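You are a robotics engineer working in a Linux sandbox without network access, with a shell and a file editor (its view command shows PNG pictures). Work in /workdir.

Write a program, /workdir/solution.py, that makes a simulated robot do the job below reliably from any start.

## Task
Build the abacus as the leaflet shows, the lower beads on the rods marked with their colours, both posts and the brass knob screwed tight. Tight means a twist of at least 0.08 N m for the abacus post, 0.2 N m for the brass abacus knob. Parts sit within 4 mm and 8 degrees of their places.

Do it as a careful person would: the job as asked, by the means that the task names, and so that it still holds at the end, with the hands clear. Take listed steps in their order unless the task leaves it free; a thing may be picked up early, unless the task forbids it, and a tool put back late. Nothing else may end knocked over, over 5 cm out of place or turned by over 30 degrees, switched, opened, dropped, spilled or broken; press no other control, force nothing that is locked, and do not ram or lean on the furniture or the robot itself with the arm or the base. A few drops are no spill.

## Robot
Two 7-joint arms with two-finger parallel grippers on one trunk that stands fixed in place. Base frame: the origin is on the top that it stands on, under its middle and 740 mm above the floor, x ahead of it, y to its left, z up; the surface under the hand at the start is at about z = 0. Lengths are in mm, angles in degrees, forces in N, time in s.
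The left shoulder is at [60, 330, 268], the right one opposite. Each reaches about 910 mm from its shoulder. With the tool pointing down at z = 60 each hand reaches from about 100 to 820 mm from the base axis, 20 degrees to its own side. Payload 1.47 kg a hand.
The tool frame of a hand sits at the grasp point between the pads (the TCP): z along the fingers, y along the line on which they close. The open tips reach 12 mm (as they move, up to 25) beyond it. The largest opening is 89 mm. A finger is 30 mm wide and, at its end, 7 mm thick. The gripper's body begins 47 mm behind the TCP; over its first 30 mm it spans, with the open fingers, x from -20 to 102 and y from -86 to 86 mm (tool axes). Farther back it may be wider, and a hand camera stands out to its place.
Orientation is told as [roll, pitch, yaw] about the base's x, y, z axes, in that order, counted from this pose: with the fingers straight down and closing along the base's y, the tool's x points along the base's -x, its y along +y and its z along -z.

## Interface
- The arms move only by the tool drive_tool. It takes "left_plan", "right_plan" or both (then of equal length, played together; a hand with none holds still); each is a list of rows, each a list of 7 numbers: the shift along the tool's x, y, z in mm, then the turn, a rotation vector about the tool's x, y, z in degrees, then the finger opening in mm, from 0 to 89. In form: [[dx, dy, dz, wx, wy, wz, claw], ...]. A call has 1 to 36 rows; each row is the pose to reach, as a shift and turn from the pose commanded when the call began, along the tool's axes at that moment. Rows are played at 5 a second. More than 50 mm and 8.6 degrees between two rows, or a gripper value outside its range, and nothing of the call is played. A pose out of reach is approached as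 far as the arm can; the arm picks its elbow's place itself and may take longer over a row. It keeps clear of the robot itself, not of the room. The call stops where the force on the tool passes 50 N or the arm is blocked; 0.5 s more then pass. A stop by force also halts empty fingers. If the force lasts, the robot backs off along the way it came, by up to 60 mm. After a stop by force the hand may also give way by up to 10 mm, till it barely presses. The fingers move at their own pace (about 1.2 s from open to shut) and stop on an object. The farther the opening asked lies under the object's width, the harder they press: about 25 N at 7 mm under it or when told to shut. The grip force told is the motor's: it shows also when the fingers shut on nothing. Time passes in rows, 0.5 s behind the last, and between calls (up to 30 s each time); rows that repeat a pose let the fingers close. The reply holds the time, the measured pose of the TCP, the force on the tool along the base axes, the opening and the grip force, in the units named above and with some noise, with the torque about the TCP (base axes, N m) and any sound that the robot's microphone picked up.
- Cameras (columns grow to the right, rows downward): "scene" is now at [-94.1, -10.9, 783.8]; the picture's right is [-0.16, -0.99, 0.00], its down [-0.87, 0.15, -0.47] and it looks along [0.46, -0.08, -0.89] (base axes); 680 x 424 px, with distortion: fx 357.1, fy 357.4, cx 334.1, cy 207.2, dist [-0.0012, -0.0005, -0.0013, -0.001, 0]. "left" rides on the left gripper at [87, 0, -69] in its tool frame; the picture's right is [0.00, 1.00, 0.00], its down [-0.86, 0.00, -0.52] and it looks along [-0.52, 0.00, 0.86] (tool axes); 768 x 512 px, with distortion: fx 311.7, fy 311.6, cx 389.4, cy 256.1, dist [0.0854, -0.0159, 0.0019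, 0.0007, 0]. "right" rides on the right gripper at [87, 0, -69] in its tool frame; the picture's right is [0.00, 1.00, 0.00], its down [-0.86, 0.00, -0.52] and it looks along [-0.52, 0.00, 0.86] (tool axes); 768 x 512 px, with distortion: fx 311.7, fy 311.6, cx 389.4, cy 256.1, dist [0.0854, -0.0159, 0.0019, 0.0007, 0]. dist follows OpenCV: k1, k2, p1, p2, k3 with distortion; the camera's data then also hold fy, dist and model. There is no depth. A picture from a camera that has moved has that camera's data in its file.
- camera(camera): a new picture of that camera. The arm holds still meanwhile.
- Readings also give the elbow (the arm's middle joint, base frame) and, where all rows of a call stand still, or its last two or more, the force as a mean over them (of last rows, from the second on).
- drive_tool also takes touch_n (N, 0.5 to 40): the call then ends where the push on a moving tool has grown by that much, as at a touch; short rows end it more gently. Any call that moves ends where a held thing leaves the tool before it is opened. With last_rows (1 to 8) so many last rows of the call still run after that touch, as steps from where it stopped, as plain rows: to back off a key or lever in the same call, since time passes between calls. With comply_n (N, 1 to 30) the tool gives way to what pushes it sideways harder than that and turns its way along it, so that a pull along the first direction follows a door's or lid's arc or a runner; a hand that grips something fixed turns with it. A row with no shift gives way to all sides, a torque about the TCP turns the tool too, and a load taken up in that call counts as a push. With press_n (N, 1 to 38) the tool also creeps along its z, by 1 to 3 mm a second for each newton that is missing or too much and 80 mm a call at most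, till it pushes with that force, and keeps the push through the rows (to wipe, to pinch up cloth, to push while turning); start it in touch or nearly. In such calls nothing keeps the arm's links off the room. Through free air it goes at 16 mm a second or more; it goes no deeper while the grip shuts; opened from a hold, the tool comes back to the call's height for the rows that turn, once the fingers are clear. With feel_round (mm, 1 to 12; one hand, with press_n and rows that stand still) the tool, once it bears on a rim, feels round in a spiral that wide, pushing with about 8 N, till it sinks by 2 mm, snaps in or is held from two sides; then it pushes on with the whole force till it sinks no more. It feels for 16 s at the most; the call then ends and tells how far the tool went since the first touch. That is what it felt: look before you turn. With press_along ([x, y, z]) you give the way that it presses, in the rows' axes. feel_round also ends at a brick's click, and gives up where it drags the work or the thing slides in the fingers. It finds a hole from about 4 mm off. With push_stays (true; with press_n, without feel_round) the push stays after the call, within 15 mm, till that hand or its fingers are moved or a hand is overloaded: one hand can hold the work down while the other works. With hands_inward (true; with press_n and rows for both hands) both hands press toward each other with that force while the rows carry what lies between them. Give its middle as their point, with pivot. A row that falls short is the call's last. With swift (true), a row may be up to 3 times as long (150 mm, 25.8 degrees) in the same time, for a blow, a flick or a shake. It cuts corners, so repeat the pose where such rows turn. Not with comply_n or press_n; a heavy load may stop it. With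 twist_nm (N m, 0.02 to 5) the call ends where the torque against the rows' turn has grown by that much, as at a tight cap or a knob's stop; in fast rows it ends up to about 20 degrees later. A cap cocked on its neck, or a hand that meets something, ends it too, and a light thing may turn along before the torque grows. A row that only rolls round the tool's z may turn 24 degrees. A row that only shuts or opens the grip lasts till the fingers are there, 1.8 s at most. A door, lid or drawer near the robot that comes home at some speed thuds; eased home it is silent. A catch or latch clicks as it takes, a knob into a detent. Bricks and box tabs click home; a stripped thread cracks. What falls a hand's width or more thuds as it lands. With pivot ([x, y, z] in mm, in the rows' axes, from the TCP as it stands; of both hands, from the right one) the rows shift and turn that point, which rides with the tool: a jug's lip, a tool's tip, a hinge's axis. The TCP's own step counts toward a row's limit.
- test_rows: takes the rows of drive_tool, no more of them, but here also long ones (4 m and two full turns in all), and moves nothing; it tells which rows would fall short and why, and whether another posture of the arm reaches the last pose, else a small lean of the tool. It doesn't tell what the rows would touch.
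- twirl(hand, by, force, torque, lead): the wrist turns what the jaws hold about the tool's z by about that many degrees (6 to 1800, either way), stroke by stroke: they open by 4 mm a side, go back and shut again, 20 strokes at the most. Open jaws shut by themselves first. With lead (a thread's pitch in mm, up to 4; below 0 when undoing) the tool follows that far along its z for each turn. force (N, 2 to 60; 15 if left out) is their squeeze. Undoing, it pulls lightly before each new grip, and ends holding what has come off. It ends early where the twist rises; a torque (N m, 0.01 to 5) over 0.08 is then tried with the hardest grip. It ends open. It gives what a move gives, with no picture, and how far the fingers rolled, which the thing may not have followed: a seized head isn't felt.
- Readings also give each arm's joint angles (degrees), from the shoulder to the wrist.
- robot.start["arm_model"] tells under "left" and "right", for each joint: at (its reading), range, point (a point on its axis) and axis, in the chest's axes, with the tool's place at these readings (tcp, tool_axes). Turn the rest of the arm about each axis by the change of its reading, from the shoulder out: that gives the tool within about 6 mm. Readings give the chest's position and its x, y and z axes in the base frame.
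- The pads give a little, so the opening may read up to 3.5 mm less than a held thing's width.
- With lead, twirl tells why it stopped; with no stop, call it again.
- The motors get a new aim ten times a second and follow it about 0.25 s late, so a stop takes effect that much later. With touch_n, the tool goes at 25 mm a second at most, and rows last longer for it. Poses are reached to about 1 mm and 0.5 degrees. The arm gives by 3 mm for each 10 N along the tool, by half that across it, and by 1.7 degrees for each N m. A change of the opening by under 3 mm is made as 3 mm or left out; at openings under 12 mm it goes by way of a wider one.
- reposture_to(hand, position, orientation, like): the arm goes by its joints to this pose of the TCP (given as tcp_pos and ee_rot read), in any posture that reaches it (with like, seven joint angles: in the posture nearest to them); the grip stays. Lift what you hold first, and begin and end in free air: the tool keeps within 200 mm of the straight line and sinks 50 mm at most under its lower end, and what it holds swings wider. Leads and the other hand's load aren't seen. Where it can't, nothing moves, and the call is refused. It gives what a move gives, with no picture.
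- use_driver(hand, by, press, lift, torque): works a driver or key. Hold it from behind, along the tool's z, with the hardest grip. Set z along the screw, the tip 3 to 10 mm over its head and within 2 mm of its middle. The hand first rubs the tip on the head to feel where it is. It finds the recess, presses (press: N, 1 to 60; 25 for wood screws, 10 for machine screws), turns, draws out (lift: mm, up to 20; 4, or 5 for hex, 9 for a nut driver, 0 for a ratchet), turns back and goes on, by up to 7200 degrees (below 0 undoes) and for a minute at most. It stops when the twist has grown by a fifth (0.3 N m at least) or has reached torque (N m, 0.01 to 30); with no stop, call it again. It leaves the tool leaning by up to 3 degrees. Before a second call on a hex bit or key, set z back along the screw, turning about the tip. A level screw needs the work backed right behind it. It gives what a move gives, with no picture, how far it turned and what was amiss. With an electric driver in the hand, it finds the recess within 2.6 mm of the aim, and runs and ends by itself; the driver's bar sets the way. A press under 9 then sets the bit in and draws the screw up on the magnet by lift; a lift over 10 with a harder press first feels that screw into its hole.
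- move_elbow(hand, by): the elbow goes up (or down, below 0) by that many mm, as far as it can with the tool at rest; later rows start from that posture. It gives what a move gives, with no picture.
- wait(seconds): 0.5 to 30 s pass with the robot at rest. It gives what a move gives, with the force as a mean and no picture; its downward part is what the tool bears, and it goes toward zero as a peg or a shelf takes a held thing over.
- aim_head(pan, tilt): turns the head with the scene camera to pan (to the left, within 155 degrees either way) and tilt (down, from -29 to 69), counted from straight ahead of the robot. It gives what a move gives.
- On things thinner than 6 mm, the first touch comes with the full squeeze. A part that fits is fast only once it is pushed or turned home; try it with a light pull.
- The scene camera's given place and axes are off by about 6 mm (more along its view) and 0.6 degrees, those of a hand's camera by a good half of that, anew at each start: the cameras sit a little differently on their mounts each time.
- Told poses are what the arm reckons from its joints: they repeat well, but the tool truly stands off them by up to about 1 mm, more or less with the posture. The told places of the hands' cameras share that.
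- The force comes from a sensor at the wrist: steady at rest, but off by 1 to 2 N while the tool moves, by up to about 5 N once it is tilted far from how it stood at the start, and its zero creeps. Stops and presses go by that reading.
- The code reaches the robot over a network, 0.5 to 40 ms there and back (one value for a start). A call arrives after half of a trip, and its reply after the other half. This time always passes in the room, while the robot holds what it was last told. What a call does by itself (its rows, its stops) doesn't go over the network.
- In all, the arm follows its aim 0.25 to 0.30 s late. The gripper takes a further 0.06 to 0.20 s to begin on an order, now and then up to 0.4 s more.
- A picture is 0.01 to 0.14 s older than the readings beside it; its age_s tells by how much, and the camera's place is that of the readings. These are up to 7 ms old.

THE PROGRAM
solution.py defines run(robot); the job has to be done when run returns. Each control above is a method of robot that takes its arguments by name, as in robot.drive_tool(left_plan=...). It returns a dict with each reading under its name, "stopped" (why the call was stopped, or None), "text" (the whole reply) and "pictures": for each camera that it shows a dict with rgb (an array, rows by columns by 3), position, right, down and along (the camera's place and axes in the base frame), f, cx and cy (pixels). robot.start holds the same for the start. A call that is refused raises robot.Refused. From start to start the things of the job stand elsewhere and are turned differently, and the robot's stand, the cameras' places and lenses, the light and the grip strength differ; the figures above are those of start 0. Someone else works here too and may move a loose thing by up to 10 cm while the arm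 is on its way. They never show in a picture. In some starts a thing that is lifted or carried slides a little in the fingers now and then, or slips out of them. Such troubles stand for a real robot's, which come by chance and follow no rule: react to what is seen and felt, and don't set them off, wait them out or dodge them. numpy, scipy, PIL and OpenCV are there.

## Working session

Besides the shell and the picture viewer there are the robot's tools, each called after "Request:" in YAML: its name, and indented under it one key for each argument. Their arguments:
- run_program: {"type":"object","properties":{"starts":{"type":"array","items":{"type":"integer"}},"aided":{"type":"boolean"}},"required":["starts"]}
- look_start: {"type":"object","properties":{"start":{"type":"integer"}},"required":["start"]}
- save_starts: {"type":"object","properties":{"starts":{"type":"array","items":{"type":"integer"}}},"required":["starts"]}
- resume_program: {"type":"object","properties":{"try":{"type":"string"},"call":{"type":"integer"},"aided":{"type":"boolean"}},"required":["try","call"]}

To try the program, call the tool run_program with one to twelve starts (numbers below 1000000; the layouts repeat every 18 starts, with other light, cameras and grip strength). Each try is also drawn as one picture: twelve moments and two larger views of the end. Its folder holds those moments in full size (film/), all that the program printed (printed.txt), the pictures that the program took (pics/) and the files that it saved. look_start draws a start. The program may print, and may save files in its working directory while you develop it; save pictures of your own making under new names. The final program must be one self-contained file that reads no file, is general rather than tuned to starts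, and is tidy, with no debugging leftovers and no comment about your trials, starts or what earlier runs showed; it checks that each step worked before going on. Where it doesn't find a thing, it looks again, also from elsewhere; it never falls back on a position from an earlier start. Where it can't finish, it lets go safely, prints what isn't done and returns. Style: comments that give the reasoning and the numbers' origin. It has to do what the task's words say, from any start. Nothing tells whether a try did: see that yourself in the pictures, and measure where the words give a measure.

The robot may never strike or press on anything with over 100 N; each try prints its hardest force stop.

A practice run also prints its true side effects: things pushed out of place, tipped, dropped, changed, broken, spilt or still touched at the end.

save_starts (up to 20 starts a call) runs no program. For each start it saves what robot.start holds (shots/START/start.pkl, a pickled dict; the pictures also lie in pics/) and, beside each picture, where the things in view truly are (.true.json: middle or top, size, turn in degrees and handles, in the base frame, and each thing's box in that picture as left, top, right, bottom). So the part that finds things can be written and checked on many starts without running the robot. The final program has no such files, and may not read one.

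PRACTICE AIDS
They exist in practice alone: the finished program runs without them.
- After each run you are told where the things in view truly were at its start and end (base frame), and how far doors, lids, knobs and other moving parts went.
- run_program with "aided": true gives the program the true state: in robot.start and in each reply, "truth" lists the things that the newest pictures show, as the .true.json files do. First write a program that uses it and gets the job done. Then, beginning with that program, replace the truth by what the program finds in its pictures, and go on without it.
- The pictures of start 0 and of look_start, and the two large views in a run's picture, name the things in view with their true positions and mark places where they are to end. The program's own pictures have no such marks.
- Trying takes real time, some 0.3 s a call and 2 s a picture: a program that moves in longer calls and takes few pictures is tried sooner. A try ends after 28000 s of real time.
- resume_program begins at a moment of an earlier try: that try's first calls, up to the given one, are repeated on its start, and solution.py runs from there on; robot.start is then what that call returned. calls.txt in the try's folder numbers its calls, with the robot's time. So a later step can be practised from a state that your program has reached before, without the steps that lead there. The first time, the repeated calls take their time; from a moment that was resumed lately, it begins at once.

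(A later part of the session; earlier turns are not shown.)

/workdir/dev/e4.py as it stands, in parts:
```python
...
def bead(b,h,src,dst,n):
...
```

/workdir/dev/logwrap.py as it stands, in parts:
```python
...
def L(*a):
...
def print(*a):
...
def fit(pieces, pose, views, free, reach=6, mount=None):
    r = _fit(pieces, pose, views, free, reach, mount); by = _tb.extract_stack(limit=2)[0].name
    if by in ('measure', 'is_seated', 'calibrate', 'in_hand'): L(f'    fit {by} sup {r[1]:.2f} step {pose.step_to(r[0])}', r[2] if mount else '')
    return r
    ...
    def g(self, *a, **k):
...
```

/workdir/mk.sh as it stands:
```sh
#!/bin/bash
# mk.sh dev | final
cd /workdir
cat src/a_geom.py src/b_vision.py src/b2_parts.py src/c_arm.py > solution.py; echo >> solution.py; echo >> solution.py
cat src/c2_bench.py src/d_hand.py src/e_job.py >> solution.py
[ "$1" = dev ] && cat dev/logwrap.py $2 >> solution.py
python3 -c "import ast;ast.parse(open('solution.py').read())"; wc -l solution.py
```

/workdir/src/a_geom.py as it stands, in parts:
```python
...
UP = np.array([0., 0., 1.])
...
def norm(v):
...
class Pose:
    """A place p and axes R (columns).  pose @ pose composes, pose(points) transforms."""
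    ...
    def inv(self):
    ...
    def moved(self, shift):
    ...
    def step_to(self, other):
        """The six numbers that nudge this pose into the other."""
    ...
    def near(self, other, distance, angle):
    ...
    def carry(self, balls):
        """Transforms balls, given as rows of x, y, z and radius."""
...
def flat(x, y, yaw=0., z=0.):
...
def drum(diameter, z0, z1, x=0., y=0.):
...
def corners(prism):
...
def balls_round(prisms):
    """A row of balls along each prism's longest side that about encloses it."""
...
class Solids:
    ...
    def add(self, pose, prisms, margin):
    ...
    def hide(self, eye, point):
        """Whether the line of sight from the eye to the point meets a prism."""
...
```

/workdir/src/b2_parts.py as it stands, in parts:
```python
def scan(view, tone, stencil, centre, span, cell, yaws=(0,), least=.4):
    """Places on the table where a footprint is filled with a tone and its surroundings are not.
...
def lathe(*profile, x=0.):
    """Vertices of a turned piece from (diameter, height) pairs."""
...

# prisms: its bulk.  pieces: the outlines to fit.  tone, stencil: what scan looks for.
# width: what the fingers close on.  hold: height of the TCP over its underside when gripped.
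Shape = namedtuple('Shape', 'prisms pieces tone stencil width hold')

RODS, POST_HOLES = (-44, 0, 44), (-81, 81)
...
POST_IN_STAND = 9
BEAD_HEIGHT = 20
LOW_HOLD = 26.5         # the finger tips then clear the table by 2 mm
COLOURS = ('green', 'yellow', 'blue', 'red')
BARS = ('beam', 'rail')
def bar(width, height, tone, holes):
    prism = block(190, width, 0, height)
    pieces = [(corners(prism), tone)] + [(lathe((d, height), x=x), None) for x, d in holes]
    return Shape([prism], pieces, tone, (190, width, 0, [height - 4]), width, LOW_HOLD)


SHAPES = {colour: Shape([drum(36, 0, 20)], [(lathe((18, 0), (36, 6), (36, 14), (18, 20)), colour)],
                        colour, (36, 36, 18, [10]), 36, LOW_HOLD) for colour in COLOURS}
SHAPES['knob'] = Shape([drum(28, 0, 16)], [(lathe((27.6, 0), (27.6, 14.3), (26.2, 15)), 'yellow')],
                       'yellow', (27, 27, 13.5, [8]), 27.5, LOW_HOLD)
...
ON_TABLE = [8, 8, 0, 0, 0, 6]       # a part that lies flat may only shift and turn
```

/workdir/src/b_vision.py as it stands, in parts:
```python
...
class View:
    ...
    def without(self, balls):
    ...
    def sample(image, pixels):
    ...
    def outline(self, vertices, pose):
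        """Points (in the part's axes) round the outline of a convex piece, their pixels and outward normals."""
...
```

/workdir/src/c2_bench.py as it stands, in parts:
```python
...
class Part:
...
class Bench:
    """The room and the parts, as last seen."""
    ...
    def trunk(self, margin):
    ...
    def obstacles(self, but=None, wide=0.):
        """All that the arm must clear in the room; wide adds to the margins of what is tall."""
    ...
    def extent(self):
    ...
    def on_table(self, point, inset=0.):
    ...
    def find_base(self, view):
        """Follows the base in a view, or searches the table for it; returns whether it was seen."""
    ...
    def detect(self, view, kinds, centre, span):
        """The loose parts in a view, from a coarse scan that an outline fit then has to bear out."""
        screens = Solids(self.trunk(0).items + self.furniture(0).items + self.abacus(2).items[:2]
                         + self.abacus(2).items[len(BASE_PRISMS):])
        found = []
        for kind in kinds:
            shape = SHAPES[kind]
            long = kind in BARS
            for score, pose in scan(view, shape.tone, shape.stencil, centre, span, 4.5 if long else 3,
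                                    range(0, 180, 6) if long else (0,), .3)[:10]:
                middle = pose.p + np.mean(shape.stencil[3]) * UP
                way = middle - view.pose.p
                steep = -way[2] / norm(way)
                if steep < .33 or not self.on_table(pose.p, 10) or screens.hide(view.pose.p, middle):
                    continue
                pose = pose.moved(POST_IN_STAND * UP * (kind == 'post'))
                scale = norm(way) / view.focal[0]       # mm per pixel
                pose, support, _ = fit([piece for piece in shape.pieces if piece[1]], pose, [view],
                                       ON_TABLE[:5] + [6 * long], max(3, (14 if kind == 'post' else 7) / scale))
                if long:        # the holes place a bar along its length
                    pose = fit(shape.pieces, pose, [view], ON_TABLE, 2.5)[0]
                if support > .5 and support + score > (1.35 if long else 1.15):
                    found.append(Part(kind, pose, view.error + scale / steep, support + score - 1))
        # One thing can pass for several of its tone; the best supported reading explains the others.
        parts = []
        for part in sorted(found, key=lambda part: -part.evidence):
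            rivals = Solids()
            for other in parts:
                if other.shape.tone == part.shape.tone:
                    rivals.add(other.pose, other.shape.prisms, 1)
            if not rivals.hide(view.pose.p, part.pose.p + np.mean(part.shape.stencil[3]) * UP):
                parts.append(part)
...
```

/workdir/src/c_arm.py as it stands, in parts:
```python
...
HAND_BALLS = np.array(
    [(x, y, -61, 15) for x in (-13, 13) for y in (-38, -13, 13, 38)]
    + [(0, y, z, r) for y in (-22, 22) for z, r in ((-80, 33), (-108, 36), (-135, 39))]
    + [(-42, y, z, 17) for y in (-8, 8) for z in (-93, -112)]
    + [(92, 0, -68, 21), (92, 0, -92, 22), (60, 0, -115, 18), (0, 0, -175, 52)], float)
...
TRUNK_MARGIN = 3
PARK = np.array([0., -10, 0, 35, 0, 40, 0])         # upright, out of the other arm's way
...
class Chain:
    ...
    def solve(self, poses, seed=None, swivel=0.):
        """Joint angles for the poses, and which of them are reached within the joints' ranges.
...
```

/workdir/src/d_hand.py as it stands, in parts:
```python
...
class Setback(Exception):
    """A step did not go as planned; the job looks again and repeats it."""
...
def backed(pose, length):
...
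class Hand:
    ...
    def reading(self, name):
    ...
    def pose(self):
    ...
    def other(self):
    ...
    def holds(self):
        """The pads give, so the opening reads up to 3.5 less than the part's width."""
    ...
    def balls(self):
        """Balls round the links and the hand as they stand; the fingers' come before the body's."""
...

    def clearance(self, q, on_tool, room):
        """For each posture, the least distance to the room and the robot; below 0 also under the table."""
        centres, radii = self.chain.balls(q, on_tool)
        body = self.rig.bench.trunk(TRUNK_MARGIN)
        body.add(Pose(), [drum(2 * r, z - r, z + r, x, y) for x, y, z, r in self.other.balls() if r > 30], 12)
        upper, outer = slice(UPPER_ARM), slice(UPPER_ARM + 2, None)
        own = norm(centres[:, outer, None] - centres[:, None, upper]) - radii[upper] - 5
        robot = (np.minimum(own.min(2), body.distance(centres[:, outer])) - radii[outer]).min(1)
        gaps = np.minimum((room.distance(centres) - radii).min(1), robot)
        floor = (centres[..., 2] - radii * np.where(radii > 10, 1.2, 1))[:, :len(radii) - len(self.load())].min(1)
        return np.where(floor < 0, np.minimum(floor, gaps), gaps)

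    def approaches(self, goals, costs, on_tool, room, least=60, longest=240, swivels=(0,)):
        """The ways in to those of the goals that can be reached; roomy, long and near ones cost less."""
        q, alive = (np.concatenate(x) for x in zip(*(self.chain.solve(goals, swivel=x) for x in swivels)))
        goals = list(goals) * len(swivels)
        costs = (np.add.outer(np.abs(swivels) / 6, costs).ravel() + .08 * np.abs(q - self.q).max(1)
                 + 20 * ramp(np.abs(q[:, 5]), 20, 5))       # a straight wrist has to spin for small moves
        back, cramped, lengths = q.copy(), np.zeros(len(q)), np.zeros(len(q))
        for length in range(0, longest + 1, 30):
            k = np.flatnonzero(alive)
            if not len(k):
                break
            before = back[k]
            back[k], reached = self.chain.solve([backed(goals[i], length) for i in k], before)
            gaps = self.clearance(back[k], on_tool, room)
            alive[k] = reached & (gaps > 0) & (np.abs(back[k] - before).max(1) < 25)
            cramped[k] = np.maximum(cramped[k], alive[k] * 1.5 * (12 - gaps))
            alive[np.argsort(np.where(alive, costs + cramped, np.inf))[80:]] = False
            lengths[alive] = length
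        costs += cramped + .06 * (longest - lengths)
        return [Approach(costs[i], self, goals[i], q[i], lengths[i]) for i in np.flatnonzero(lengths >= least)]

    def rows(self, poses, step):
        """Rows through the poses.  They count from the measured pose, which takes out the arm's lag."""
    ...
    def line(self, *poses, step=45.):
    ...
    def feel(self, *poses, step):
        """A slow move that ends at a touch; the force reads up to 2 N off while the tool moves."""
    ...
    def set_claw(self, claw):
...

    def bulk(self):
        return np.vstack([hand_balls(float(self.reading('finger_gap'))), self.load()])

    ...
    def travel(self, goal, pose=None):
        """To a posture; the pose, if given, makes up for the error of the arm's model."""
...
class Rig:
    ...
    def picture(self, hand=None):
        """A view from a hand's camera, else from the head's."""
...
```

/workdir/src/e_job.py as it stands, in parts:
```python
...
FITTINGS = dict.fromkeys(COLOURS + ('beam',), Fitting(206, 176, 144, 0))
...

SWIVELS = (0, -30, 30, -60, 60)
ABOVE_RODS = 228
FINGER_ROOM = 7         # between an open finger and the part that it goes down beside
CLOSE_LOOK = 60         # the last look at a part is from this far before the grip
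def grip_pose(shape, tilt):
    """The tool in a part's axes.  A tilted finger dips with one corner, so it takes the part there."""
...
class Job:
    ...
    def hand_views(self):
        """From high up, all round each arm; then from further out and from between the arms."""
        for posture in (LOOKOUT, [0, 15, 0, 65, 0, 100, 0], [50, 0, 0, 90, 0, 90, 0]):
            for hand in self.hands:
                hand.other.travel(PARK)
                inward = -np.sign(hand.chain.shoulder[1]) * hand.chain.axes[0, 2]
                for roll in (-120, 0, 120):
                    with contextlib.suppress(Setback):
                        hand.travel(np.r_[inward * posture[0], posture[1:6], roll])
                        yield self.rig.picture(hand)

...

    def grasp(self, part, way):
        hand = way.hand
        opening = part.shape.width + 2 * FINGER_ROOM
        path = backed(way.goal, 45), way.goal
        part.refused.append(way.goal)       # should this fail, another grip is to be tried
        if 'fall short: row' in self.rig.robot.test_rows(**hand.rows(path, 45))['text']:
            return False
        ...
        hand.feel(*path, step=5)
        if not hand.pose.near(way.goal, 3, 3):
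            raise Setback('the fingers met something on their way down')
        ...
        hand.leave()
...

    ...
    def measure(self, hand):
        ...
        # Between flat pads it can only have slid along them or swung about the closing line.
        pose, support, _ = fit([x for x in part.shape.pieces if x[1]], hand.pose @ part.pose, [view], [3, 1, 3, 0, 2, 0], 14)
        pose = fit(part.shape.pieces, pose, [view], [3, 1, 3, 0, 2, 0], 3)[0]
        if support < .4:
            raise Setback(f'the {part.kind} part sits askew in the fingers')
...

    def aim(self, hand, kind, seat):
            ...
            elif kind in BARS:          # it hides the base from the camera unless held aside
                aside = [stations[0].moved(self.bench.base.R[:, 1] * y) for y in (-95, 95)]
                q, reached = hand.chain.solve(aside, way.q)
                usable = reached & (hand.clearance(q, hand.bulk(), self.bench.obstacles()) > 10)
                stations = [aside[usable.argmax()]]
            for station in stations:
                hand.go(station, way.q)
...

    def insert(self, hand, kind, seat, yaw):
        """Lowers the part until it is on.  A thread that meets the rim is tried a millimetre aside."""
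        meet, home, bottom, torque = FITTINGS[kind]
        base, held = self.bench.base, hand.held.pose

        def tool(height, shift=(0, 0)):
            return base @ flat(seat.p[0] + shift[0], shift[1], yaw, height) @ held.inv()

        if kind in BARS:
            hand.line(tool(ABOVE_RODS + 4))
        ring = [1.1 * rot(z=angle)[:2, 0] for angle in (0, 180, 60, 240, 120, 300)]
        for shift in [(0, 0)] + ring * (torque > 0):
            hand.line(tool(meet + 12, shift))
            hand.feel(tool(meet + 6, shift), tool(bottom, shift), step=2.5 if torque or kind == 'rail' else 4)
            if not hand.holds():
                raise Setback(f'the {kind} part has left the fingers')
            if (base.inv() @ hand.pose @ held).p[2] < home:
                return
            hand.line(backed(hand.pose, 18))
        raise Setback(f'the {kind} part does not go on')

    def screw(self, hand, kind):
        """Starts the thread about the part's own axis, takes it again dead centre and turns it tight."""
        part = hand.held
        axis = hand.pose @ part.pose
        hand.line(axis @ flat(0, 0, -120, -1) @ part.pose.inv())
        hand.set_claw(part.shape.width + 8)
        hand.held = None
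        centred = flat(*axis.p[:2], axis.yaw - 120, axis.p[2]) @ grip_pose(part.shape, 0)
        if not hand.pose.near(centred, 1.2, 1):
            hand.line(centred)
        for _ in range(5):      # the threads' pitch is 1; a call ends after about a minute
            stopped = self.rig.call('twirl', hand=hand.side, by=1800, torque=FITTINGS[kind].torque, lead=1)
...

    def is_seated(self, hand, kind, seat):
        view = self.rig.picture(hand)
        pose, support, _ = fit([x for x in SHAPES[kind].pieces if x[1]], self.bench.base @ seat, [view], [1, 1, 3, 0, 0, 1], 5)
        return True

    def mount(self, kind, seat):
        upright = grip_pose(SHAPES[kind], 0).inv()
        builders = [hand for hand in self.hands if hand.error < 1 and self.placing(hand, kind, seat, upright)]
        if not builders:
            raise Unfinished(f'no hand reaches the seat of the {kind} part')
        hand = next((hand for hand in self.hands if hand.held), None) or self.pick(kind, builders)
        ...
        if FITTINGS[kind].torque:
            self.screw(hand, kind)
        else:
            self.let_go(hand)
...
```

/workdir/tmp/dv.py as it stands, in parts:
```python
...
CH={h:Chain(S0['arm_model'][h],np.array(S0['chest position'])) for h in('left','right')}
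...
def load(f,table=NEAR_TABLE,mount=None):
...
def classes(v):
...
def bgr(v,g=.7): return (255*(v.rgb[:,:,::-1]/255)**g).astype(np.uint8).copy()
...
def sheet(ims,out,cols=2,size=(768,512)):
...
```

View /workdir/tmp/o.png

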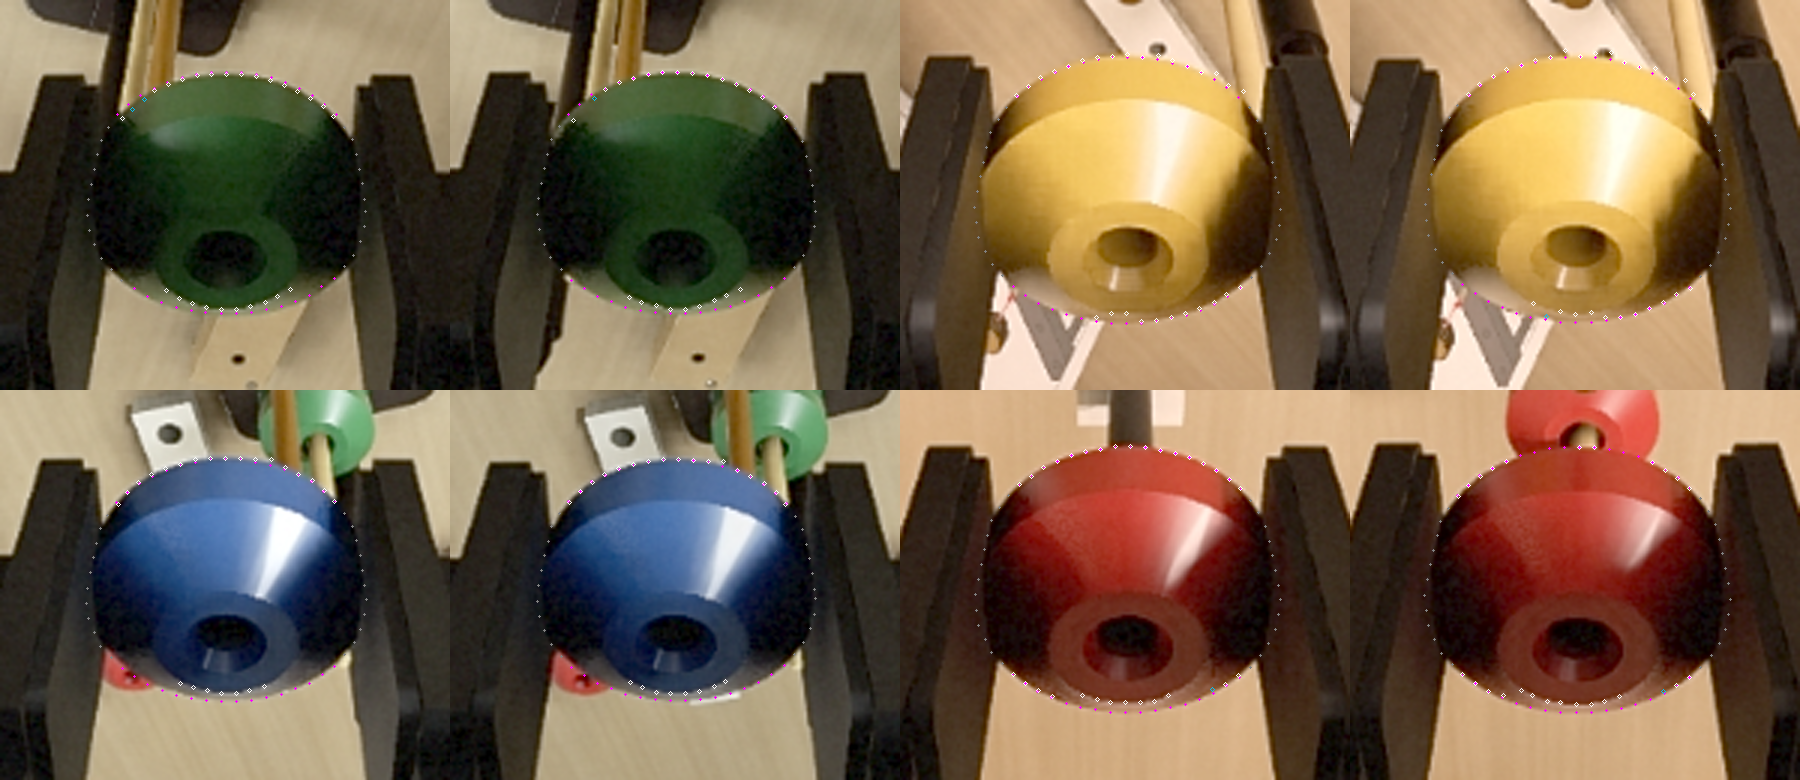

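```bash
cd /workdir; cat > tmp/t23.py <<'E'
exec(open('tmp/dv.py').read())
V=[]
for f in sorted(glob.glob('runs/012_start11/p*.pkl')):
    d=pickle.load(open(f,'rb'))
    if d['by']=='measure' and d['held'][0] in COLOURS: V.append(load(f))
def score(v,pose,ring):
    _,px,n=v.outline(ring,pose); c=v.sample(v.soft,np.stack([px-.5*n,px+.5*n],1)); return norm(c[:,0]-c[:,1]).mean()
for z in (20,):
  for d in np.arange(9,20,.4): print(z,round(d,1),round(np.mean([score(v,v.tool@Pose(*v.d['held'][1]),lathe((d,z))) for v in V]),1),end='; ')
print()
for extra in ([(11,20)],[(11,20),(18,20)],[(11,20),(18,20),(36,14)]):
  R=[]
  for v in V:
    k=v.d['held'][0]; nom=v.tool@Pose(*v.d['held'][1]); P=SHAPES[k].pieces
    p,s,_=fit(P,nom,[v],[3,1,3,0,1,0],14)
    p,s2,_=fit(P+[(lathe(e),None) for e in extra],p,[v],[3,1,3,0,1,0],4)
    R.append([*nom.step_to(p)[[0,1,2,4]],s,s2])
  print(extra,np.mean(R,0),np.std(R,0))
E
python3 tmp/t23.py
```

```text
20 9.0 7.2; 20 9.4 10.6; 20 9.8 14.2; 20 10.2 16.2; 20 10.6 15.6; 20 11.0 12.6; 20 11.4 9.0; 20 11.8 6.1; 20 12.2 4.2; 20 12.6 2.9; 20 13.0 2.2; 20 13.4 1.8; 20 13.8 1.6; 20 14.2 1.7; 20 14.6 1.9; 20 15.0 2.4; 20 15.4 3.3; 20 15.8 4.9; 20 16.2 7.2; 20 16.6 10.2; 20 17.0 13.8; 20 17.4 17.0; 20 17.8 18.7; 20 18.2 18.5; 20 18.6 16.5; 20 19.0 13.8; 20 19.4 11.7; 20 19.8 10.4; 
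[(11, 20)] [ 0.31 -0.05 -0.87  1.11  0.66  0.71] [0.43 0.13 0.44 0.31 0.09 0.07]
[(11, 20), (18, 20)] [ 0.03  0.02 -0.3   0.44  0.66  0.73] [0.27 0.1  0.18 0.15 0.09 0.1 ]
[(11, 20), (18, 20), (36, 14)] [ 0.02  0.01 -0.22  0.1   0.66  0.77] [0.28 0.09 0.16 0.15 0.09 0.1 ]
```

```bash
cd /workdir; cat > tmp/t24.py <<'E'
exec(open('tmp/dv.py').read())
def score(v,pose,ring,near=True):
    pts,px,n=v.outline(ring,pose); c=v.sample(v.soft,np.stack([px-.5*n,px+.5*n],1)); g=norm(c[:,0]-c[:,1])
    way=pose.inv()(v.pose.p)[:2]; m=(pts[:,:2]@way/norm(way)/norm(pts[:,:2])>.5)
    return g[m].mean()
P=SHAPES['post'].pieces
for run,xy,ns in (('012_start0',(520,-369),(11,12)),('012_start0',(520,-309),(11,12,13,14,15,16)),('012_start11',(520,-369),(11,12)),('012_start11',(520,-309),(11,12,13,14,15,16,17))):
    V=[load(f'runs/{run}/p{n:03d}.pkl') for n in ns]
    p,s,_=fit(P,flat(*xy,0,9),V,[3,3,0,0,0,0],4); print(run,p.p,round(s,2),[np.round(fit(P,p,[v],[3,3,0,0,0,0],3)[0].p[:2]-p.p[:2],1).tolist() for v in V])
    for v,n in zip(V,ns):
        if n in (12,17):
            for d,zs in ((16,np.arange(4,18,.5)),(16,np.arange(102,116,.5)),(10,np.arange(152,166,.5))):
                sc=[score(v,p,lathe((d,z))) for z in zs]; print('  ',n,d,zs[np.argmax(sc)],round(max(sc),1),end=';')
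            print()
E
python3 tmp/t24.py
```

```text
012_start0 [ 519.71 -370.67    9.  ] 0.64 [[-0.4, -0.2], [0.1, 0.1]]
   12 16 11.0 29.8;   12 16 108.5 12.0;   12 10 158.0 10.5;
012_start0 [ 519.92 -310.78    9.  ] 0.84 [[0.1, -0.4], [-0.0, 0.2], [0.1, -0.2], [1.1, -1.0], [0.0, -0.6], [0.8, -1.1]]
   12 16 11.5 43.0;   12 16 112.5 8.1;   12 10 160.5 11.3;
012_start11 [ 520.4  -369.18    9.  ] 0.64 [[0.2, -0.1], [0.0, 0.1]]
   12 16 12.0 48.6;   12 16 108.5 14.8;   12 10 158.0 10.9;
012_start11 [ 520.12 -309.25    9.  ] 0.78 [[0.3, -0.1], [0.3, 0.1], [-0.1, -0.2], [-0.6, 0.5], [-0.3, 2.0], [0.7, 0.5], [-0.2, 0.1]]
   12 16 12.0 62.3;   12 16 109.5 7.5;   12 10 160.5 8.7;
   17 16 9.0 31.5;   17 16 107.0 12.4;   17 10 157.5 10.8;
```

```bash
cd /workdir; f=runs/012_start11/log.txt; awk '$1>974 && $1<1006' $f | grep PIC; cat > tmp/t25.py <<'E'
exec(open('tmp/dv.py').read())
ims=[]
for n in sys.argv[2:]:
    v=load(f'runs/{sys.argv[1]}/p{int(n):03d}.pkl'); ims+=[bgr(v),classes(v)]
sheet(ims,'tmp/o.png',2,(640,427))
E
python3 tmp/t25.py 012_start11 $(awk '$1>977 && $1<980 || $1>998 && $1<1000' $f | grep PIC | awk '{print $3}')
```

```text
  975.9   PIC 114 right pick
  979.0   PIC 115 right pick
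  982.6   PIC 116 right pick
  990.9   PIC 117 scene head_views
  993.6   PIC 118 scene head_views
  999.2   PIC 119 left pick
 1000.3   PIC 120 left recover
 1002.5   PIC 121 left pick
 1005.2   PIC 122 left pick
```

View /workdir/tmp/o.png

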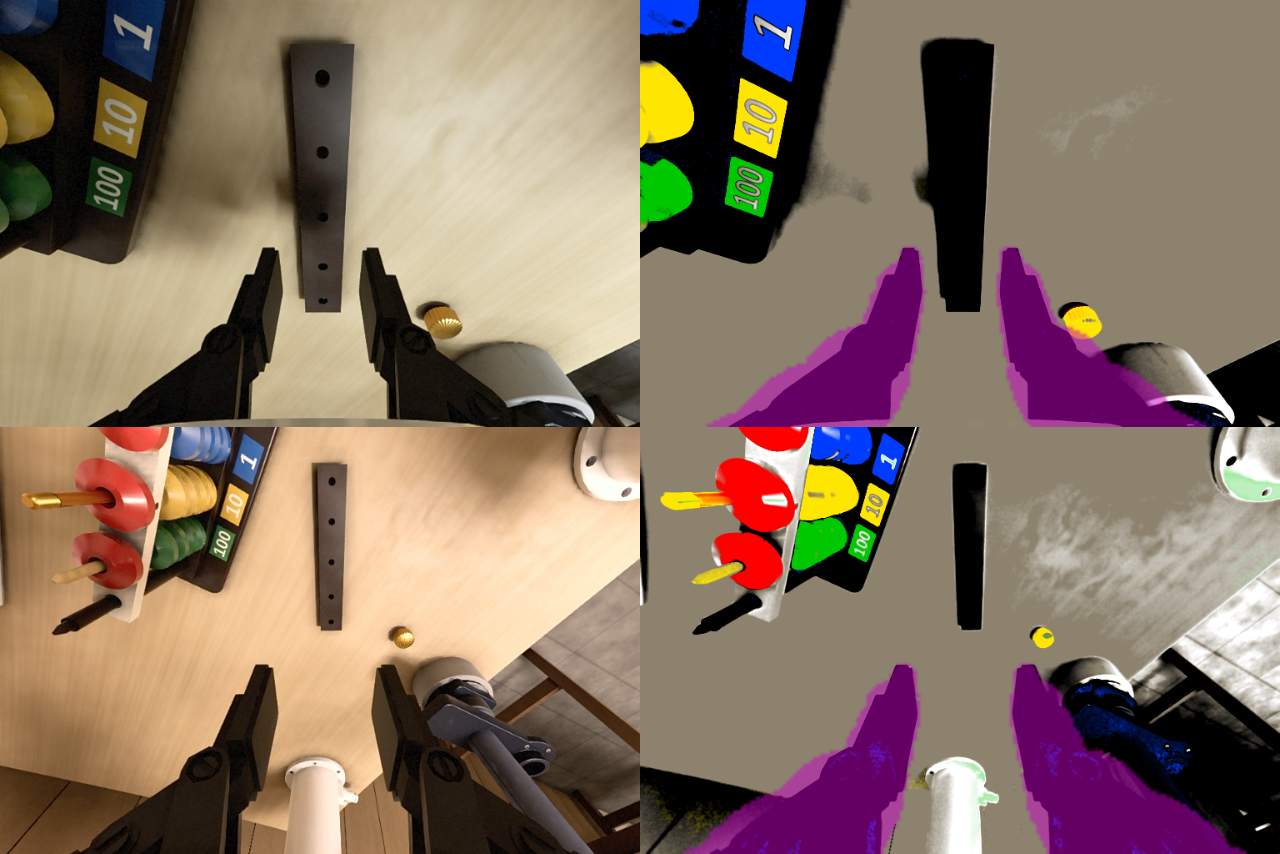

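```bash
cd /workdir; python3 - <<'E'
p='src/b2_parts.py'; s=open(p).read()
s=s.replace("""# prisms: its bulk.  pieces: the outlines to fit.  tone, stencil: what scan looks for.
# width: what the fingers close on.  hold: height of the TCP over its underside when gripped.
Shape = namedtuple('Shape', 'prisms pieces tone stencil width hold')
""","""def rings(*profile, x=0.):
    \"\"\"Creases and rims as pieces without a tone, from (diameter, height) pairs.\"\"\"
    return [(lathe(ring, x=x), None) for ring in profile]


class Shape(namedtuple('Shape', 'prisms pieces tone stencil width hold')):
    \"\"\"prisms: its bulk.  pieces: the outlines to fit.  tone, stencil: what scan looks for.
    width: what the fingers close on.  hold: height of the TCP over its underside when gripped.
    \"\"\"

    def fit(self, pose, views, free, reach):
        \"\"\"The silhouette draws the part in; shadow and gloss blur it, so rims and holes have the last word.\"\"\"
        pose, support, _ = fit([piece for piece in self.pieces if piece[1]], pose, views, free, reach)
        pose, with_rims, _ = fit(self.pieces, pose, views, free, 4)
        return pose, max(support, with_rims) if support > .3 else support

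""")
s=s.replace("""    pieces = [(corners(prism), tone)] + [(lathe((d, height), x=x), None) for x, d in holes]
""","""    pieces = [(corners(prism), tone)] + [ring for x, d in holes for ring in rings((d, height), x=x)]
""")
s=s.replace("""SHAPES = {colour: Shape([drum(36, 0, 20)], [(lathe((18, 0), (36, 6), (36, 14), (18, 20)), colour)],
                        colour, (36, 36, 18, [10]), 36, LOW_HOLD) for colour in COLOURS}
""","""def bead(colour):
    pieces = [(lathe((18, 0), (36, 6), (36, 14), (18, 20)), colour)] + rings((36, 14), (18, 20), (10.3, 20))
    return Shape([drum(36, 0, 20)], pieces, colour, (36, 36, 18, [10]), 36, LOW_HOLD)


SHAPES = {colour: bead(colour) for colour in COLOURS}
""")
open(p,'w').write(s)
E
cat > tmp/t26.py <<'E'
exec(open('tmp/dv.py').read())
for run in sys.argv[1:]:
  fs=sorted(glob.glob(f'runs/{run}/p*.pkl'))
  for f,g in zip(fs,fs[1:]):
    d=pickle.load(open(f,'rb'))
    if d['by']!='is_seated': continue
    nx=pickle.load(open(g,'rb')); k,seat=nx['built'][-1]; seat=Pose(*seat); v=load(f); b=Pose(*d['base']); P=SHAPES[k].pieces
    out=[]
    for dz in (0,20,-20):
        p=b@seat.moved(dz*UP); q,s,_=fit(P,p,[v],[.7,.7,1,0,0,.3],3); out.append(f'{s:.2f} {np.round(p.step_to(q)[:3],1)}')
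    print(f[-7:-4],k,seat.p[2],*out)
E
python3 tmp/t26.py 012_start11
```

```text
015 post 21.0 0.68 [-0.7  0.1 -0.3] 0.53 [-0.6 -0.1 -0.1] 0.48 [-0.5 -0.4  0.1]
020 post 21.0 0.39 [-0.5 -1.5  0.2] 0.31 [-0.7 -1.3  0. ] 0.14 [-0.   0.1 -0. ]
024 green 32.0 0.56 [-0.7  0.3 -0.4] 0.42 [-0.9  0.5 -0.5] 0.34 [0.6 0.6 0.4]
028 green 52.0 0.64 [ 0.2 -0.4  0.2] 0.36 [-0.7  0.  -0.6] 0.39 [ 0.6 -0.7  0.2]
032 green 72.0 0.68 [0.5 0.2 0.6] 0.33 [-0.6  0.  -0.5] 0.35 [ 0.2 -0.5 -0. ]
039 green 92.0 0.74 [ 0.5 -0.2  0.2] 0.27 [ 0.3 -0.2 -0.3] 0.39 [ 0.7 -0.  -0.3]
045 yellow 32.0 0.84 [0.2 0.1 0.2] 0.34 [-0.1 -0.2  0. ] 0.44 [-0.8  0.6  0.5]
053 yellow 52.0 0.79 [ 0.1 -0.   0.3] 0.29 [-0.  -0.1  0. ] 0.52 [-0.3  0.2  0.3]
060 yellow 72.0 0.80 [-0.   0.2  0.4] 0.40 [-0.9 -0.2 -0.8] 0.39 [-0.1 -0.4 -0.3]
069 yellow 92.0 0.77 [0.2 0.6 0.3] 0.34 [ 0.7 -0.2 -0.6] 0.34 [ 0.1  0.  -0.1]
073 blue 32.0 0.67 [-0.2 -0.1  0.2] 0.40 [ 0.2  0.2 -0.1] 0.41 [0.1 0.2 0. ]
077 blue 52.0 0.63 [-0.1  0.2  0.2] 0.40 [ 0.1 -0.  -0.1] 0.44 [-0.3 -0.4  0.1]
081 blue 72.0 0.69 [0.3 0.6 0.1] 0.40 [ 0.6 -0.2 -0.6] 0.44 [ 0.2  0.3 -0.1]
089 blue 92.0 0.71 [0.1 0.3 0.3] 0.37 [ 0.5 -0.3 -0.4] 0.36 [ 0.2 -0.1 -0.2]
093 beam 130.0 0.72 [-0.2  0.6  0. ] 0.47 [-0.5 -0.1 -0.7] 0.43 [ 0.6 -0.6  0.5]
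097 red 142.0 0.77 [ 0.3  0.3 -0. ] 0.24 [-0.5  0.1  0.5] 0.25 [-0.  -0.6  0.1]
104 red 142.0 0.82 [-0.3 -0.3  0.6] 0.33 [-0.2 -0.3  0.2] 0.29 [-0.6 -0.1  0.6]
108 red 142.0 0.81 [ 0.6 -0.1  0. ] 0.32 [-0.3 -0.3  0.4] 0.27 [-0.2 -0.3  0.1]
```

```bash
cd /workdir; python3 - <<'E'
p='src/c2_bench.py'; s=open(p).read()
old=s[s.index("            for score, pose in scan(view, shape.tone, shape.stencil, centre"):s.index("        # One thing can pass for several")]
new='''            starts = scan(view, shape.tone, shape.stencil, centre, span, 4.5 if long else 3,
                          range(0, 180, 6) if long else (0,), .3)[:10]
            # Where a part was well seen before counts as a good start too.
            starts += [(.75, flat(*part.pose.p[:2], part.pose.yaw)) for part in self.loose
                       if part.kind == kind and part.evidence > 1.5 and (np.abs(part.pose.p[:2] - centre) < span).all()]
            for score, pose in starts:
                middle = pose.p + np.mean(shape.stencil[3]) * UP
                way = middle - view.pose.p
                steep = -way[2] / norm(way)
                if steep < .33 or not self.on_table(pose.p, 10) or screens.hide(view.pose.p, middle):
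                    continue
                scale = norm(way) / view.focal[0]       # mm per pixel
                pose, support = shape.fit(pose.moved(POST_IN_STAND * UP * (kind == 'post')), [view],
                                          ON_TABLE[:5] + [6 * long], max(3, (14 if kind == 'post' else 7) / scale))
                if support > .5 and support + score > (1.35 if long else 1.15):
                    found.append(Part(kind, pose, view.error + scale / steep, support + score - 1))
'''
s=s.replace(old,new)
open(p,'w').write(s)

p='src/d_hand.py'; s=open(p).read()
s=s.replace('''    def clearance(self, q, on_tool, room):
        """For each posture, the least distance to the room and the robot; below 0 also under the table."""
        centres, radii = self.chain.balls(q, on_tool)
        body = self.rig.bench.trunk(TRUNK_MARGIN)
        body.add(Pose(), [drum(2 * r, z - r, z + r, x, y) for x, y, z, r in self.other.balls() if r > 30], 12)
''','''    def clearance(self, q, on_tool, room, alone=False):
        """For each posture, the least distance to the room and the robot; below 0 also under the table.

        alone: the other arm is taken as parked.
        """
        centres, radii = self.chain.balls(q, on_tool)
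        (others,), girths = self.other.chain.balls(PARK if alone else self.other.q, HAND_BALLS)
        body = self.rig.bench.trunk(TRUNK_MARGIN)
        body.add(Pose(), [drum(2 * r, z - r, z + r, x, y) for (x, y, z), r in zip(others, girths) if r > 30], 12)
''')
s=s.replace("gaps = self.clearance(back[k], on_tool, room)\n","gaps = self.clearance(back[k], on_tool, room, alone=True)\n")
s=s.replace('''    def bulk(self):
''','''    def first_clear(self, poses, seed, but=None):
        """The first of the poses that the arm reaches from the seed's posture with room to spare."""
        q, reached = self.chain.solve(poses, seed)
        usable = reached & (self.clearance(q, self.bulk(), self.rig.bench.obstacles(but)) > 8)
        return poses[usable.argmax()] if usable.any() else None

    def bulk(self):
''')
open(p,'w').write(s)

p='src/e_job.py'; s=open(p).read()
s=s.replace('''            hand.other.travel(PARK)
            on_its_way''','''            hand.other.travel(PARK)
            hand.claw = part.shape.width + 2 * FINGER_ROOM
            on_its_way''')
old=s[s.index("    def grasp(self, part, way):"):s.index("        if not hand.pose.near(way.goal, 3, 3):")]
new='''    def sight(self, part, way):
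        """Seen end-on, a post is placed well only across the line of sight: looks from two sides."""
        hand, low = way.hand, backed(way.goal, CLOSE_LOOK)
        views = [self.rig.picture(hand)]
        aside = hand.first_clear([low @ flat(0, 0, roll) for roll in (90, -90, 60, -60, 30, -30)], hand.q, part)
        if aside is not None:
            hand.line(aside)
            views.append(self.rig.picture(hand))
            hand.line(low)
        before, part.pose = part.pose, part.shape.fit(part.pose, views, [3, 3, 0, 0, 0, 0], 8)[0]
        return way._replace(goal=way.goal.moved(part.pose.p - before.p))

    def grasp(self, part, way):
        if part.kind == 'post':
            way = self.sight(part, way)
        hand = way.hand
        path = backed(way.goal, 45), way.goal
        part.refused.append(way.goal)       # should this fail, another grip is to be tried
        if 'fall short: row' in self.rig.robot.test_rows(**hand.rows(path, 45))['text']:
            return False
        hand.feel(*path, step=5)
'''
s=s.replace(old,new)
s=s.replace('''        pose, support, _ = fit([x for x in part.shape.pieces if x[1]], hand.pose @ part.pose, [view], [3, 1, 3, 0, 2, 0], 14)
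        pose = fit(part.shape.pieces, pose, [view], [3, 1, 3, 0, 2, 0], 3)[0]
''','''        free = [.4, .3, .7, 0, .05, 0] if part.kind == 'post' else [3, 1, 3, 0, 1, 0]
        pose, support = part.shape.fit(hand.pose @ part.pose, [view], free, 14)
''')
s=s.replace('''                aside = [stations[0].moved(self.bench.base.R[:, 1] * y) for y in (-95, 95)]
                q, reached = hand.chain.solve(aside, way.q)
                usable = reached & (hand.clearance(q, hand.bulk(), self.bench.obstacles()) > 10)
                stations = [aside[usable.argmax()]]
''','''                aside = [stations[0].moved(self.bench.base.R[:, 1] * y) for y in (-95, 95, -70, 70)]
                stations = [hand.first_clear(aside, way.q) or stations[0]]
''')
old=s[s.index("    def insert(self, hand, kind, seat, yaw):"):s.index("    def screw(self, hand, kind):")]
new='''    def insert(self, hand, kind, seat, yaw):
        """Lowers the part until it is on.  A thread that meets the rim is tried a little aside."""
        meet, home, bottom, torque = FITTINGS[kind]
        held = hand.held.pose
        for shift in THREAD_SEARCH if torque else [(0, 0)]:
            aim = self.bench.base @ flat(seat.p[0], 0, yaw) @ flat(*shift)
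            if kind in BARS:
                hand.line(aim.moved((ABOVE_RODS + 4) * UP) @ held.inv())
            hand.line(aim.moved((meet + 14) * UP) @ held.inv())
            unloaded = hand.reading('force')[2]
            # Each stage takes out what the joints' play has left of the underside's error.
            for height in (meet + 9, meet + 6, meet + 3, bottom):
                if hand.feel(hand.pose.moved(aim(height * UP) - hand.pose(held.p)),
                             step=2.5 if torque or kind == 'rail' else 4):
                    break
            if not hand.holds():
                raise Setback(f'the {kind} part has left the fingers')
            if hand.pose(held.p)[2] < home:
                return
            hand.line(backed(hand.pose, 2.5))
            if hand.reading('force')[2] < unloaded - 2:     # it has caught, and would lift the base
                return hand.line(backed(hand.pose, -2.5))
            hand.line(backed(hand.pose, 12))
        raise Setback(f'the {kind} part does not go on')

'''
s=s.replace(old,new)
s=s.replace('''SWIVELS = (0,''','''# Shifts in a part's axes.  Its place is less certain along the pads (x) than across them.
THREAD_SEARCH = sorted(((1.6 * x + .8 * abs(y), 1.4 * y) for x in range(-3, 4) for y in (-1, 0, 1)),
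                       key=lambda shift: np.hypot(shift[0], 1.8 * shift[1]))[:15]

SWIVELS = (0,''')
s=s.replace('''    def screw(self, hand, kind):
        """Starts the thread about the part's own axis, takes it again dead centre and turns it tight."""
        part = hand.held
        axis = hand.pose @ part.pose
        hand.line(axis @ flat(0, 0, -120, -1) @ part.pose.inv())
        hand.set_claw(part.shape.width + 8)
        hand.held = None
        centred = flat(*axis.p[:2], axis.yaw - 120, axis.p[2]) @ grip_pose(part.shape, 0)
        if not hand.pose.near(centred, 1.2, 1):
            hand.line(centred)
''','''    def screw(self, hand, kind, seat):
        """Starts the thread about the part's own axis, takes it again dead centre and turns it tight."""
        part = hand.held
        underside = hand.pose @ part.pose
        axis = flat(*self.bench.base(seat.p)[:2], underside.yaw, underside.p[2])
        hand.line(axis @ flat(0, 0, -120, -.5) @ axis.inv() @ hand.pose)
        hand.set_claw(part.shape.width + 8)
        hand.held = None
        centred = axis @ flat(0, 0, -120) @ grip_pose(part.shape, 0)
        if not hand.pose.near(centred, 1.2, 1):
            hand.line(centred)
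''')
s=s.replace("self.screw(hand, kind)\n","self.screw(hand, kind, seat)\n")
old=s[s.index("    def is_seated(self"):s.index("    def mount(self")]
new='''    def is_seated(self, hand, kind, seat):
        """Whether the part's outline is seen on its seat, better than a bead's height above or below."""
        view = self.rig.picture(hand)
        self.bench.find_base(view.without((self.bench.base @ seat).carry(balls_round(SHAPES[kind].prisms))))
        there, *beside = (fit(SHAPES[kind].pieces, self.bench.base @ seat.moved(rise * UP), [view],
                              [.7, .7, 1, 0, 0, .3], 3)[1] for rise in (0, BEAD_HEIGHT, -BEAD_HEIGHT))
        L('SEAT', kind, np.round([there, *beside], 2).tolist())
        return True

'''
s=s.replace(old,new)
open(p,'w').write(s)

p='dev/logwrap.py'; s=open(p).read()
s=s.replace("""    if by in ('measure', 'is_seated', 'calibrate', 'in_hand'): L(""","""    if by == 'fit': by = _tb.extract_stack(limit=3)[0].name
    if by in ('measure', 'calibrate', 'sight'): L(""")
open(p,'w').write(s)
E
cat > tmp/t27.py <<'E'
# survey check on logged pictures: detections against the truth
exec(open('tmp/dv.py').read())
for run in sys.argv[1:]:
  n=0;T=0
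  for f in sorted(glob.glob(f'runs/{run}/p*.pkl')):
    d=pickle.load(open(f,'rb'))
    if d['by'] not in('pick','calibrate','head_views') or d['base'] is None: continue
    v=load(f); b=Bench([CH[h].shoulder for h in CH]); b.table=(Pose(*d['table'][0]),d['table'][1]); b.base=Pose(*d['base']); b.leaflet=Pose(*d['leaflet']); b.built=[(k,Pose(*p)) for k,p in d['built']]
    t=time.time(); P=b.detect(v,sorted(SHAPES),*b.extent()); T+=time.time()-t; n+=1
    out=[]
    for p in P:
        if p.kind in COLOURS:
            e=min(norm(np.array(t['centre'])-p.pose.p-10*UP) for t in d['truth'] if t['name'].startswith(p.kind))
            if e>2*p.error+2: out.append((p.kind,p.pose.p[:2].round().tolist(),round(e),round(float(p.evidence),2)))
        elif n%4==0: out.append((p.kind,p.pose.p[:2].round().tolist(),round(float(p.evidence),2)))
    if out: print(f[-7:-4],d['cam'],len(P),out)
  print(T/n)
E
python3 tmp/t27.py 012_start11 | cut -c1-250
```

```text
006 left 9 [('knob', [112.0, -31.0], 0.53), ('post', [520.0, -364.0], 0.29), ('post', [521.0, -305.0], 0.23)]
010 right 14 [('beam', [487.0, 99.0], 0.92), ('knob', [119.0, -33.0], 0.61), ('rail', [251.0, 428.0], 0.48)]
017 right 11 [('post', [520.0, -309.0], 0.43)]
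026 right 4 [('rail', [405.0, -336.0], 0.54)]
041 left 9 [('beam', [485.0, 90.0], 0.42)]
054 right 6 [('beam', [486.0, 98.0], 0.83), ('knob', [112.0, -32.0], 0.72)]
066 right 5 [('beam', [486.0, 98.0], 0.84), ('rail', [405.0, -335.0], 0.8), ('knob', [113.0, -33.0], 0.7)]
074 right 5 [('knob', [113.0, -36.0], 0.75)]
082 left 5 [('beam', [484.0, 91.0], 0.71), ('beam', [402.0, -340.0], 0.48)]
101 left 2 [('knob', [111.0, -37.0], 0.51)]
109 left 2 [('knob', [112.0, -35.0], 0.63), ('rail', [405.0, -336.0], 0.44)]
114 right 2 [('rail', [260.0, -80.0], 0.77), ('knob', [113.0, -36.0], 0.76)]
118 scene 2 [('rail', [268.0, -79.0], 1.0), ('knob', [121.0, -33.0], 0.6)]
128 scene 2 [('rail', [268.0, -79.0], 0.99), ('knob', [121.0, -33.0], 0.81)]
133 scene 2 [('rail', [268.0, -79.0], 1.0), ('knob', [121.0, -33.0], 0.76)]
143 left 2 [('knob', [114.0, -37.0], 0.76), ('rail', [266.0, -79.0], 0.52)]
147 left 2 [('knob', [114.0, -36.0], 0.74), ('rail', [267.0, -79.0], 0.52)]
0.40578480809926987
```

```bash
cd /workdir; cat > tmp/t28.py <<'E'
exec(open('tmp/dv.py').read())
sh=SHAPES['rail']; true=flat(260,-80.2,120)
for n in (114,115,119,120,121,122,143,147):
    v=load(f'runs/012_start11/p{n:03d}.pkl'); st=scan(v,sh.tone,sh.stencil,true.p[:2],(100,100),4.5,range(0,180,6),.3)
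    if not st: print(n,'none'); continue
    sc,p0=st[0]; scale=norm(p0.p-v.pose.p)/311
    p,s,_=fit(sh.pieces[:1],p0,[v],ON_TABLE,max(3,7/scale)); o=[f'{n} sc {sc:.2f} scale {scale:.2f} {true.step_to(p0)[[0,1,5]]} | {s:.2f} {true.step_to(p)[[0,1,5]]}']
    for reach in (4,8):
        q,s2,_=fit(sh.pieces,p,[v],ON_TABLE,reach); o.append(f'| {s2:.2f} {true.step_to(q)[[0,1,5]]}')
    q,s2,_=fit(sh.pieces,true,[v],ON_TABLE,3); o.append(f'| T {s2:.2f} {true.step_to(q)[[0,1,5]]}')
    print(*o)
E
python3 tmp/t28.py
```

```text
114 sc 1.00 scale 1.13 [0. 0. 0.] | 0.59 [0.37 0.11 0.02] | 0.77 [0.31 0.12 0.02] | 0.77 [0.32 0.12 0.02] | T 0.77 [0.31 0.12 0.02]
115 sc 0.99 scale 0.60 [ 3.9  -2.25  0.  ] | 0.59 [-1.22  0.04  0.09] | 0.70 [-0.13  0.05  0.1 ] | 0.70 [-0.13  0.05  0.1 ] | T 0.70 [-0.13  0.05  0.1 ]
119 sc 0.99 scale 1.11 [-2.25 -3.9   0.  ] | 0.53 [-1.53 -5.83  0.09] | 0.42 [-1.59 -5.9   0.13] | 0.42 [-1.62 -5.9   0.1 ] | T 0.73 [-0.27 -0.16 -0.02]
120 sc 0.99 scale 1.11 [-2.25 -3.9   0.  ] | 0.53 [-1.67 -5.85  0.11] | 0.41 [-1.7  -5.91  0.13] | 0.41 [-1.7  -5.92  0.13] | T 0.73 [-0.38 -0.17 -0.01]
121 sc 0.99 scale 1.11 [-2.25 -3.9   0.  ] | 0.52 [-1.97 -5.7   0.07] | 0.40 [-2.02 -5.76  0.08] | 0.40 [-2.02 -5.75  0.07] | T 0.73 [-0.48 -0.09 -0.  ]
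122 sc 0.98 scale 0.56 [-2.25 -3.9   0.  ] | 0.37 [-0.55 -2.18  1.61] | 0.35 [-0.63 -2.07  1.68] | 0.34 [-0.63 -2.06  1.69] | T 0.74 [-0.53  0.15  0.01]
143 sc 0.99 scale 1.10 [-2.25 -3.9   0.  ] | 0.52 [-1.95 -5.74 -0.15] | 0.41 [-2.01 -5.81 -0.16] | 0.41 [-2.03 -5.81 -0.15] | T 0.73 [-0.78 -0.12  0.01]
147 sc 0.99 scale 1.11 [-2.25 -3.9   0.  ] | 0.41 [-2.16 -3.59  2.1 ] | 0.44 [-1.12 -3.52  2.36] | 0.74 [-0.81 -0.55 -0.06] | T 0.74 [-0.82 -0.55 -0.06]
```

```bash
cd /workdir; python3 - <<'E'
p='src/c2_bench.py'; s=open(p).read()
s=s.replace('''                if support > .5 and support + score >''','''                if long and support > .3:       # its shadow can pass for one of its sides
                    pose, share, _ = max((fit(shape.pieces, pose @ flat(0, y), [view], ON_TABLE, 3)
                                          for y in (0, -3, 3, -6, 6)), key=lambda result: result[1])
                    support = max(support, share)
                if support > .5 and support + score >''')
open(p,'w').write(s)
E
cat > tmp/sum.py <<'E'
# condensed summary of dev logs
import sys,re,glob
for run in sorted(glob.glob(f'/workdir/runs/{sys.argv[1]}*'),key=lambda x:int(x.split('start')[1])):
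    L=open(run+'/log.txt').read().split('\n'); o=[]; tries=0
    for l in L:
        t=l[:7].strip().split('.')[0]
        if 'PRINT' in l: o.append(t+' '+l.split('PRINT')[1].replace('Trying again:','!')[:70])
        elif 'REFUSED' in l: o.append(t+' REF '+l.split(']')[-1][:60])
        elif 'OFFLIKE' in l: o.append(t+' OFFLIKE')
        elif 'test_rows' in l and 'every row' not in l: o.append(t+' '+l[10:110])
        elif 'STOP' in l and 'changed by as much' not in l and 'torque asked' not in l: o.append(t+' '+l.split('STOP')[1][:100])
        elif 'SEAT' in l:
            a=eval(l[l.index('['):]); k=l.split()[2]
            if a[0]<.5 or a[0]<max(a[1:])+.08: o.append(f'{t} seat {k} {a}')
        elif 'measure:' in l:
            m=[float(x) for x in re.findall(r'-?\d+\.\d*',l.split('held')[1])[:6]]
            z=159 if m[2]>100 else 26.5
            if abs(m[0])>1.5 or abs(m[2]-z)>1.5 or abs(m[4])>1.5 or 'False' in l: o.append(f"{t} held {m[0]},{m[2]-z:.1f},{m[4]}"+(' BASE MOVED' if 'False' in l else ''))
        elif 'Traceback' in l: o.append('CRASH')
    n=sum('DONE' in l for l in L)
    print(run.split('/')[-1],f'done {n} t={t or L[-2][:7]}:','; '.join(o))
E
./mk.sh dev
```

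```text
1444 solution.py
```

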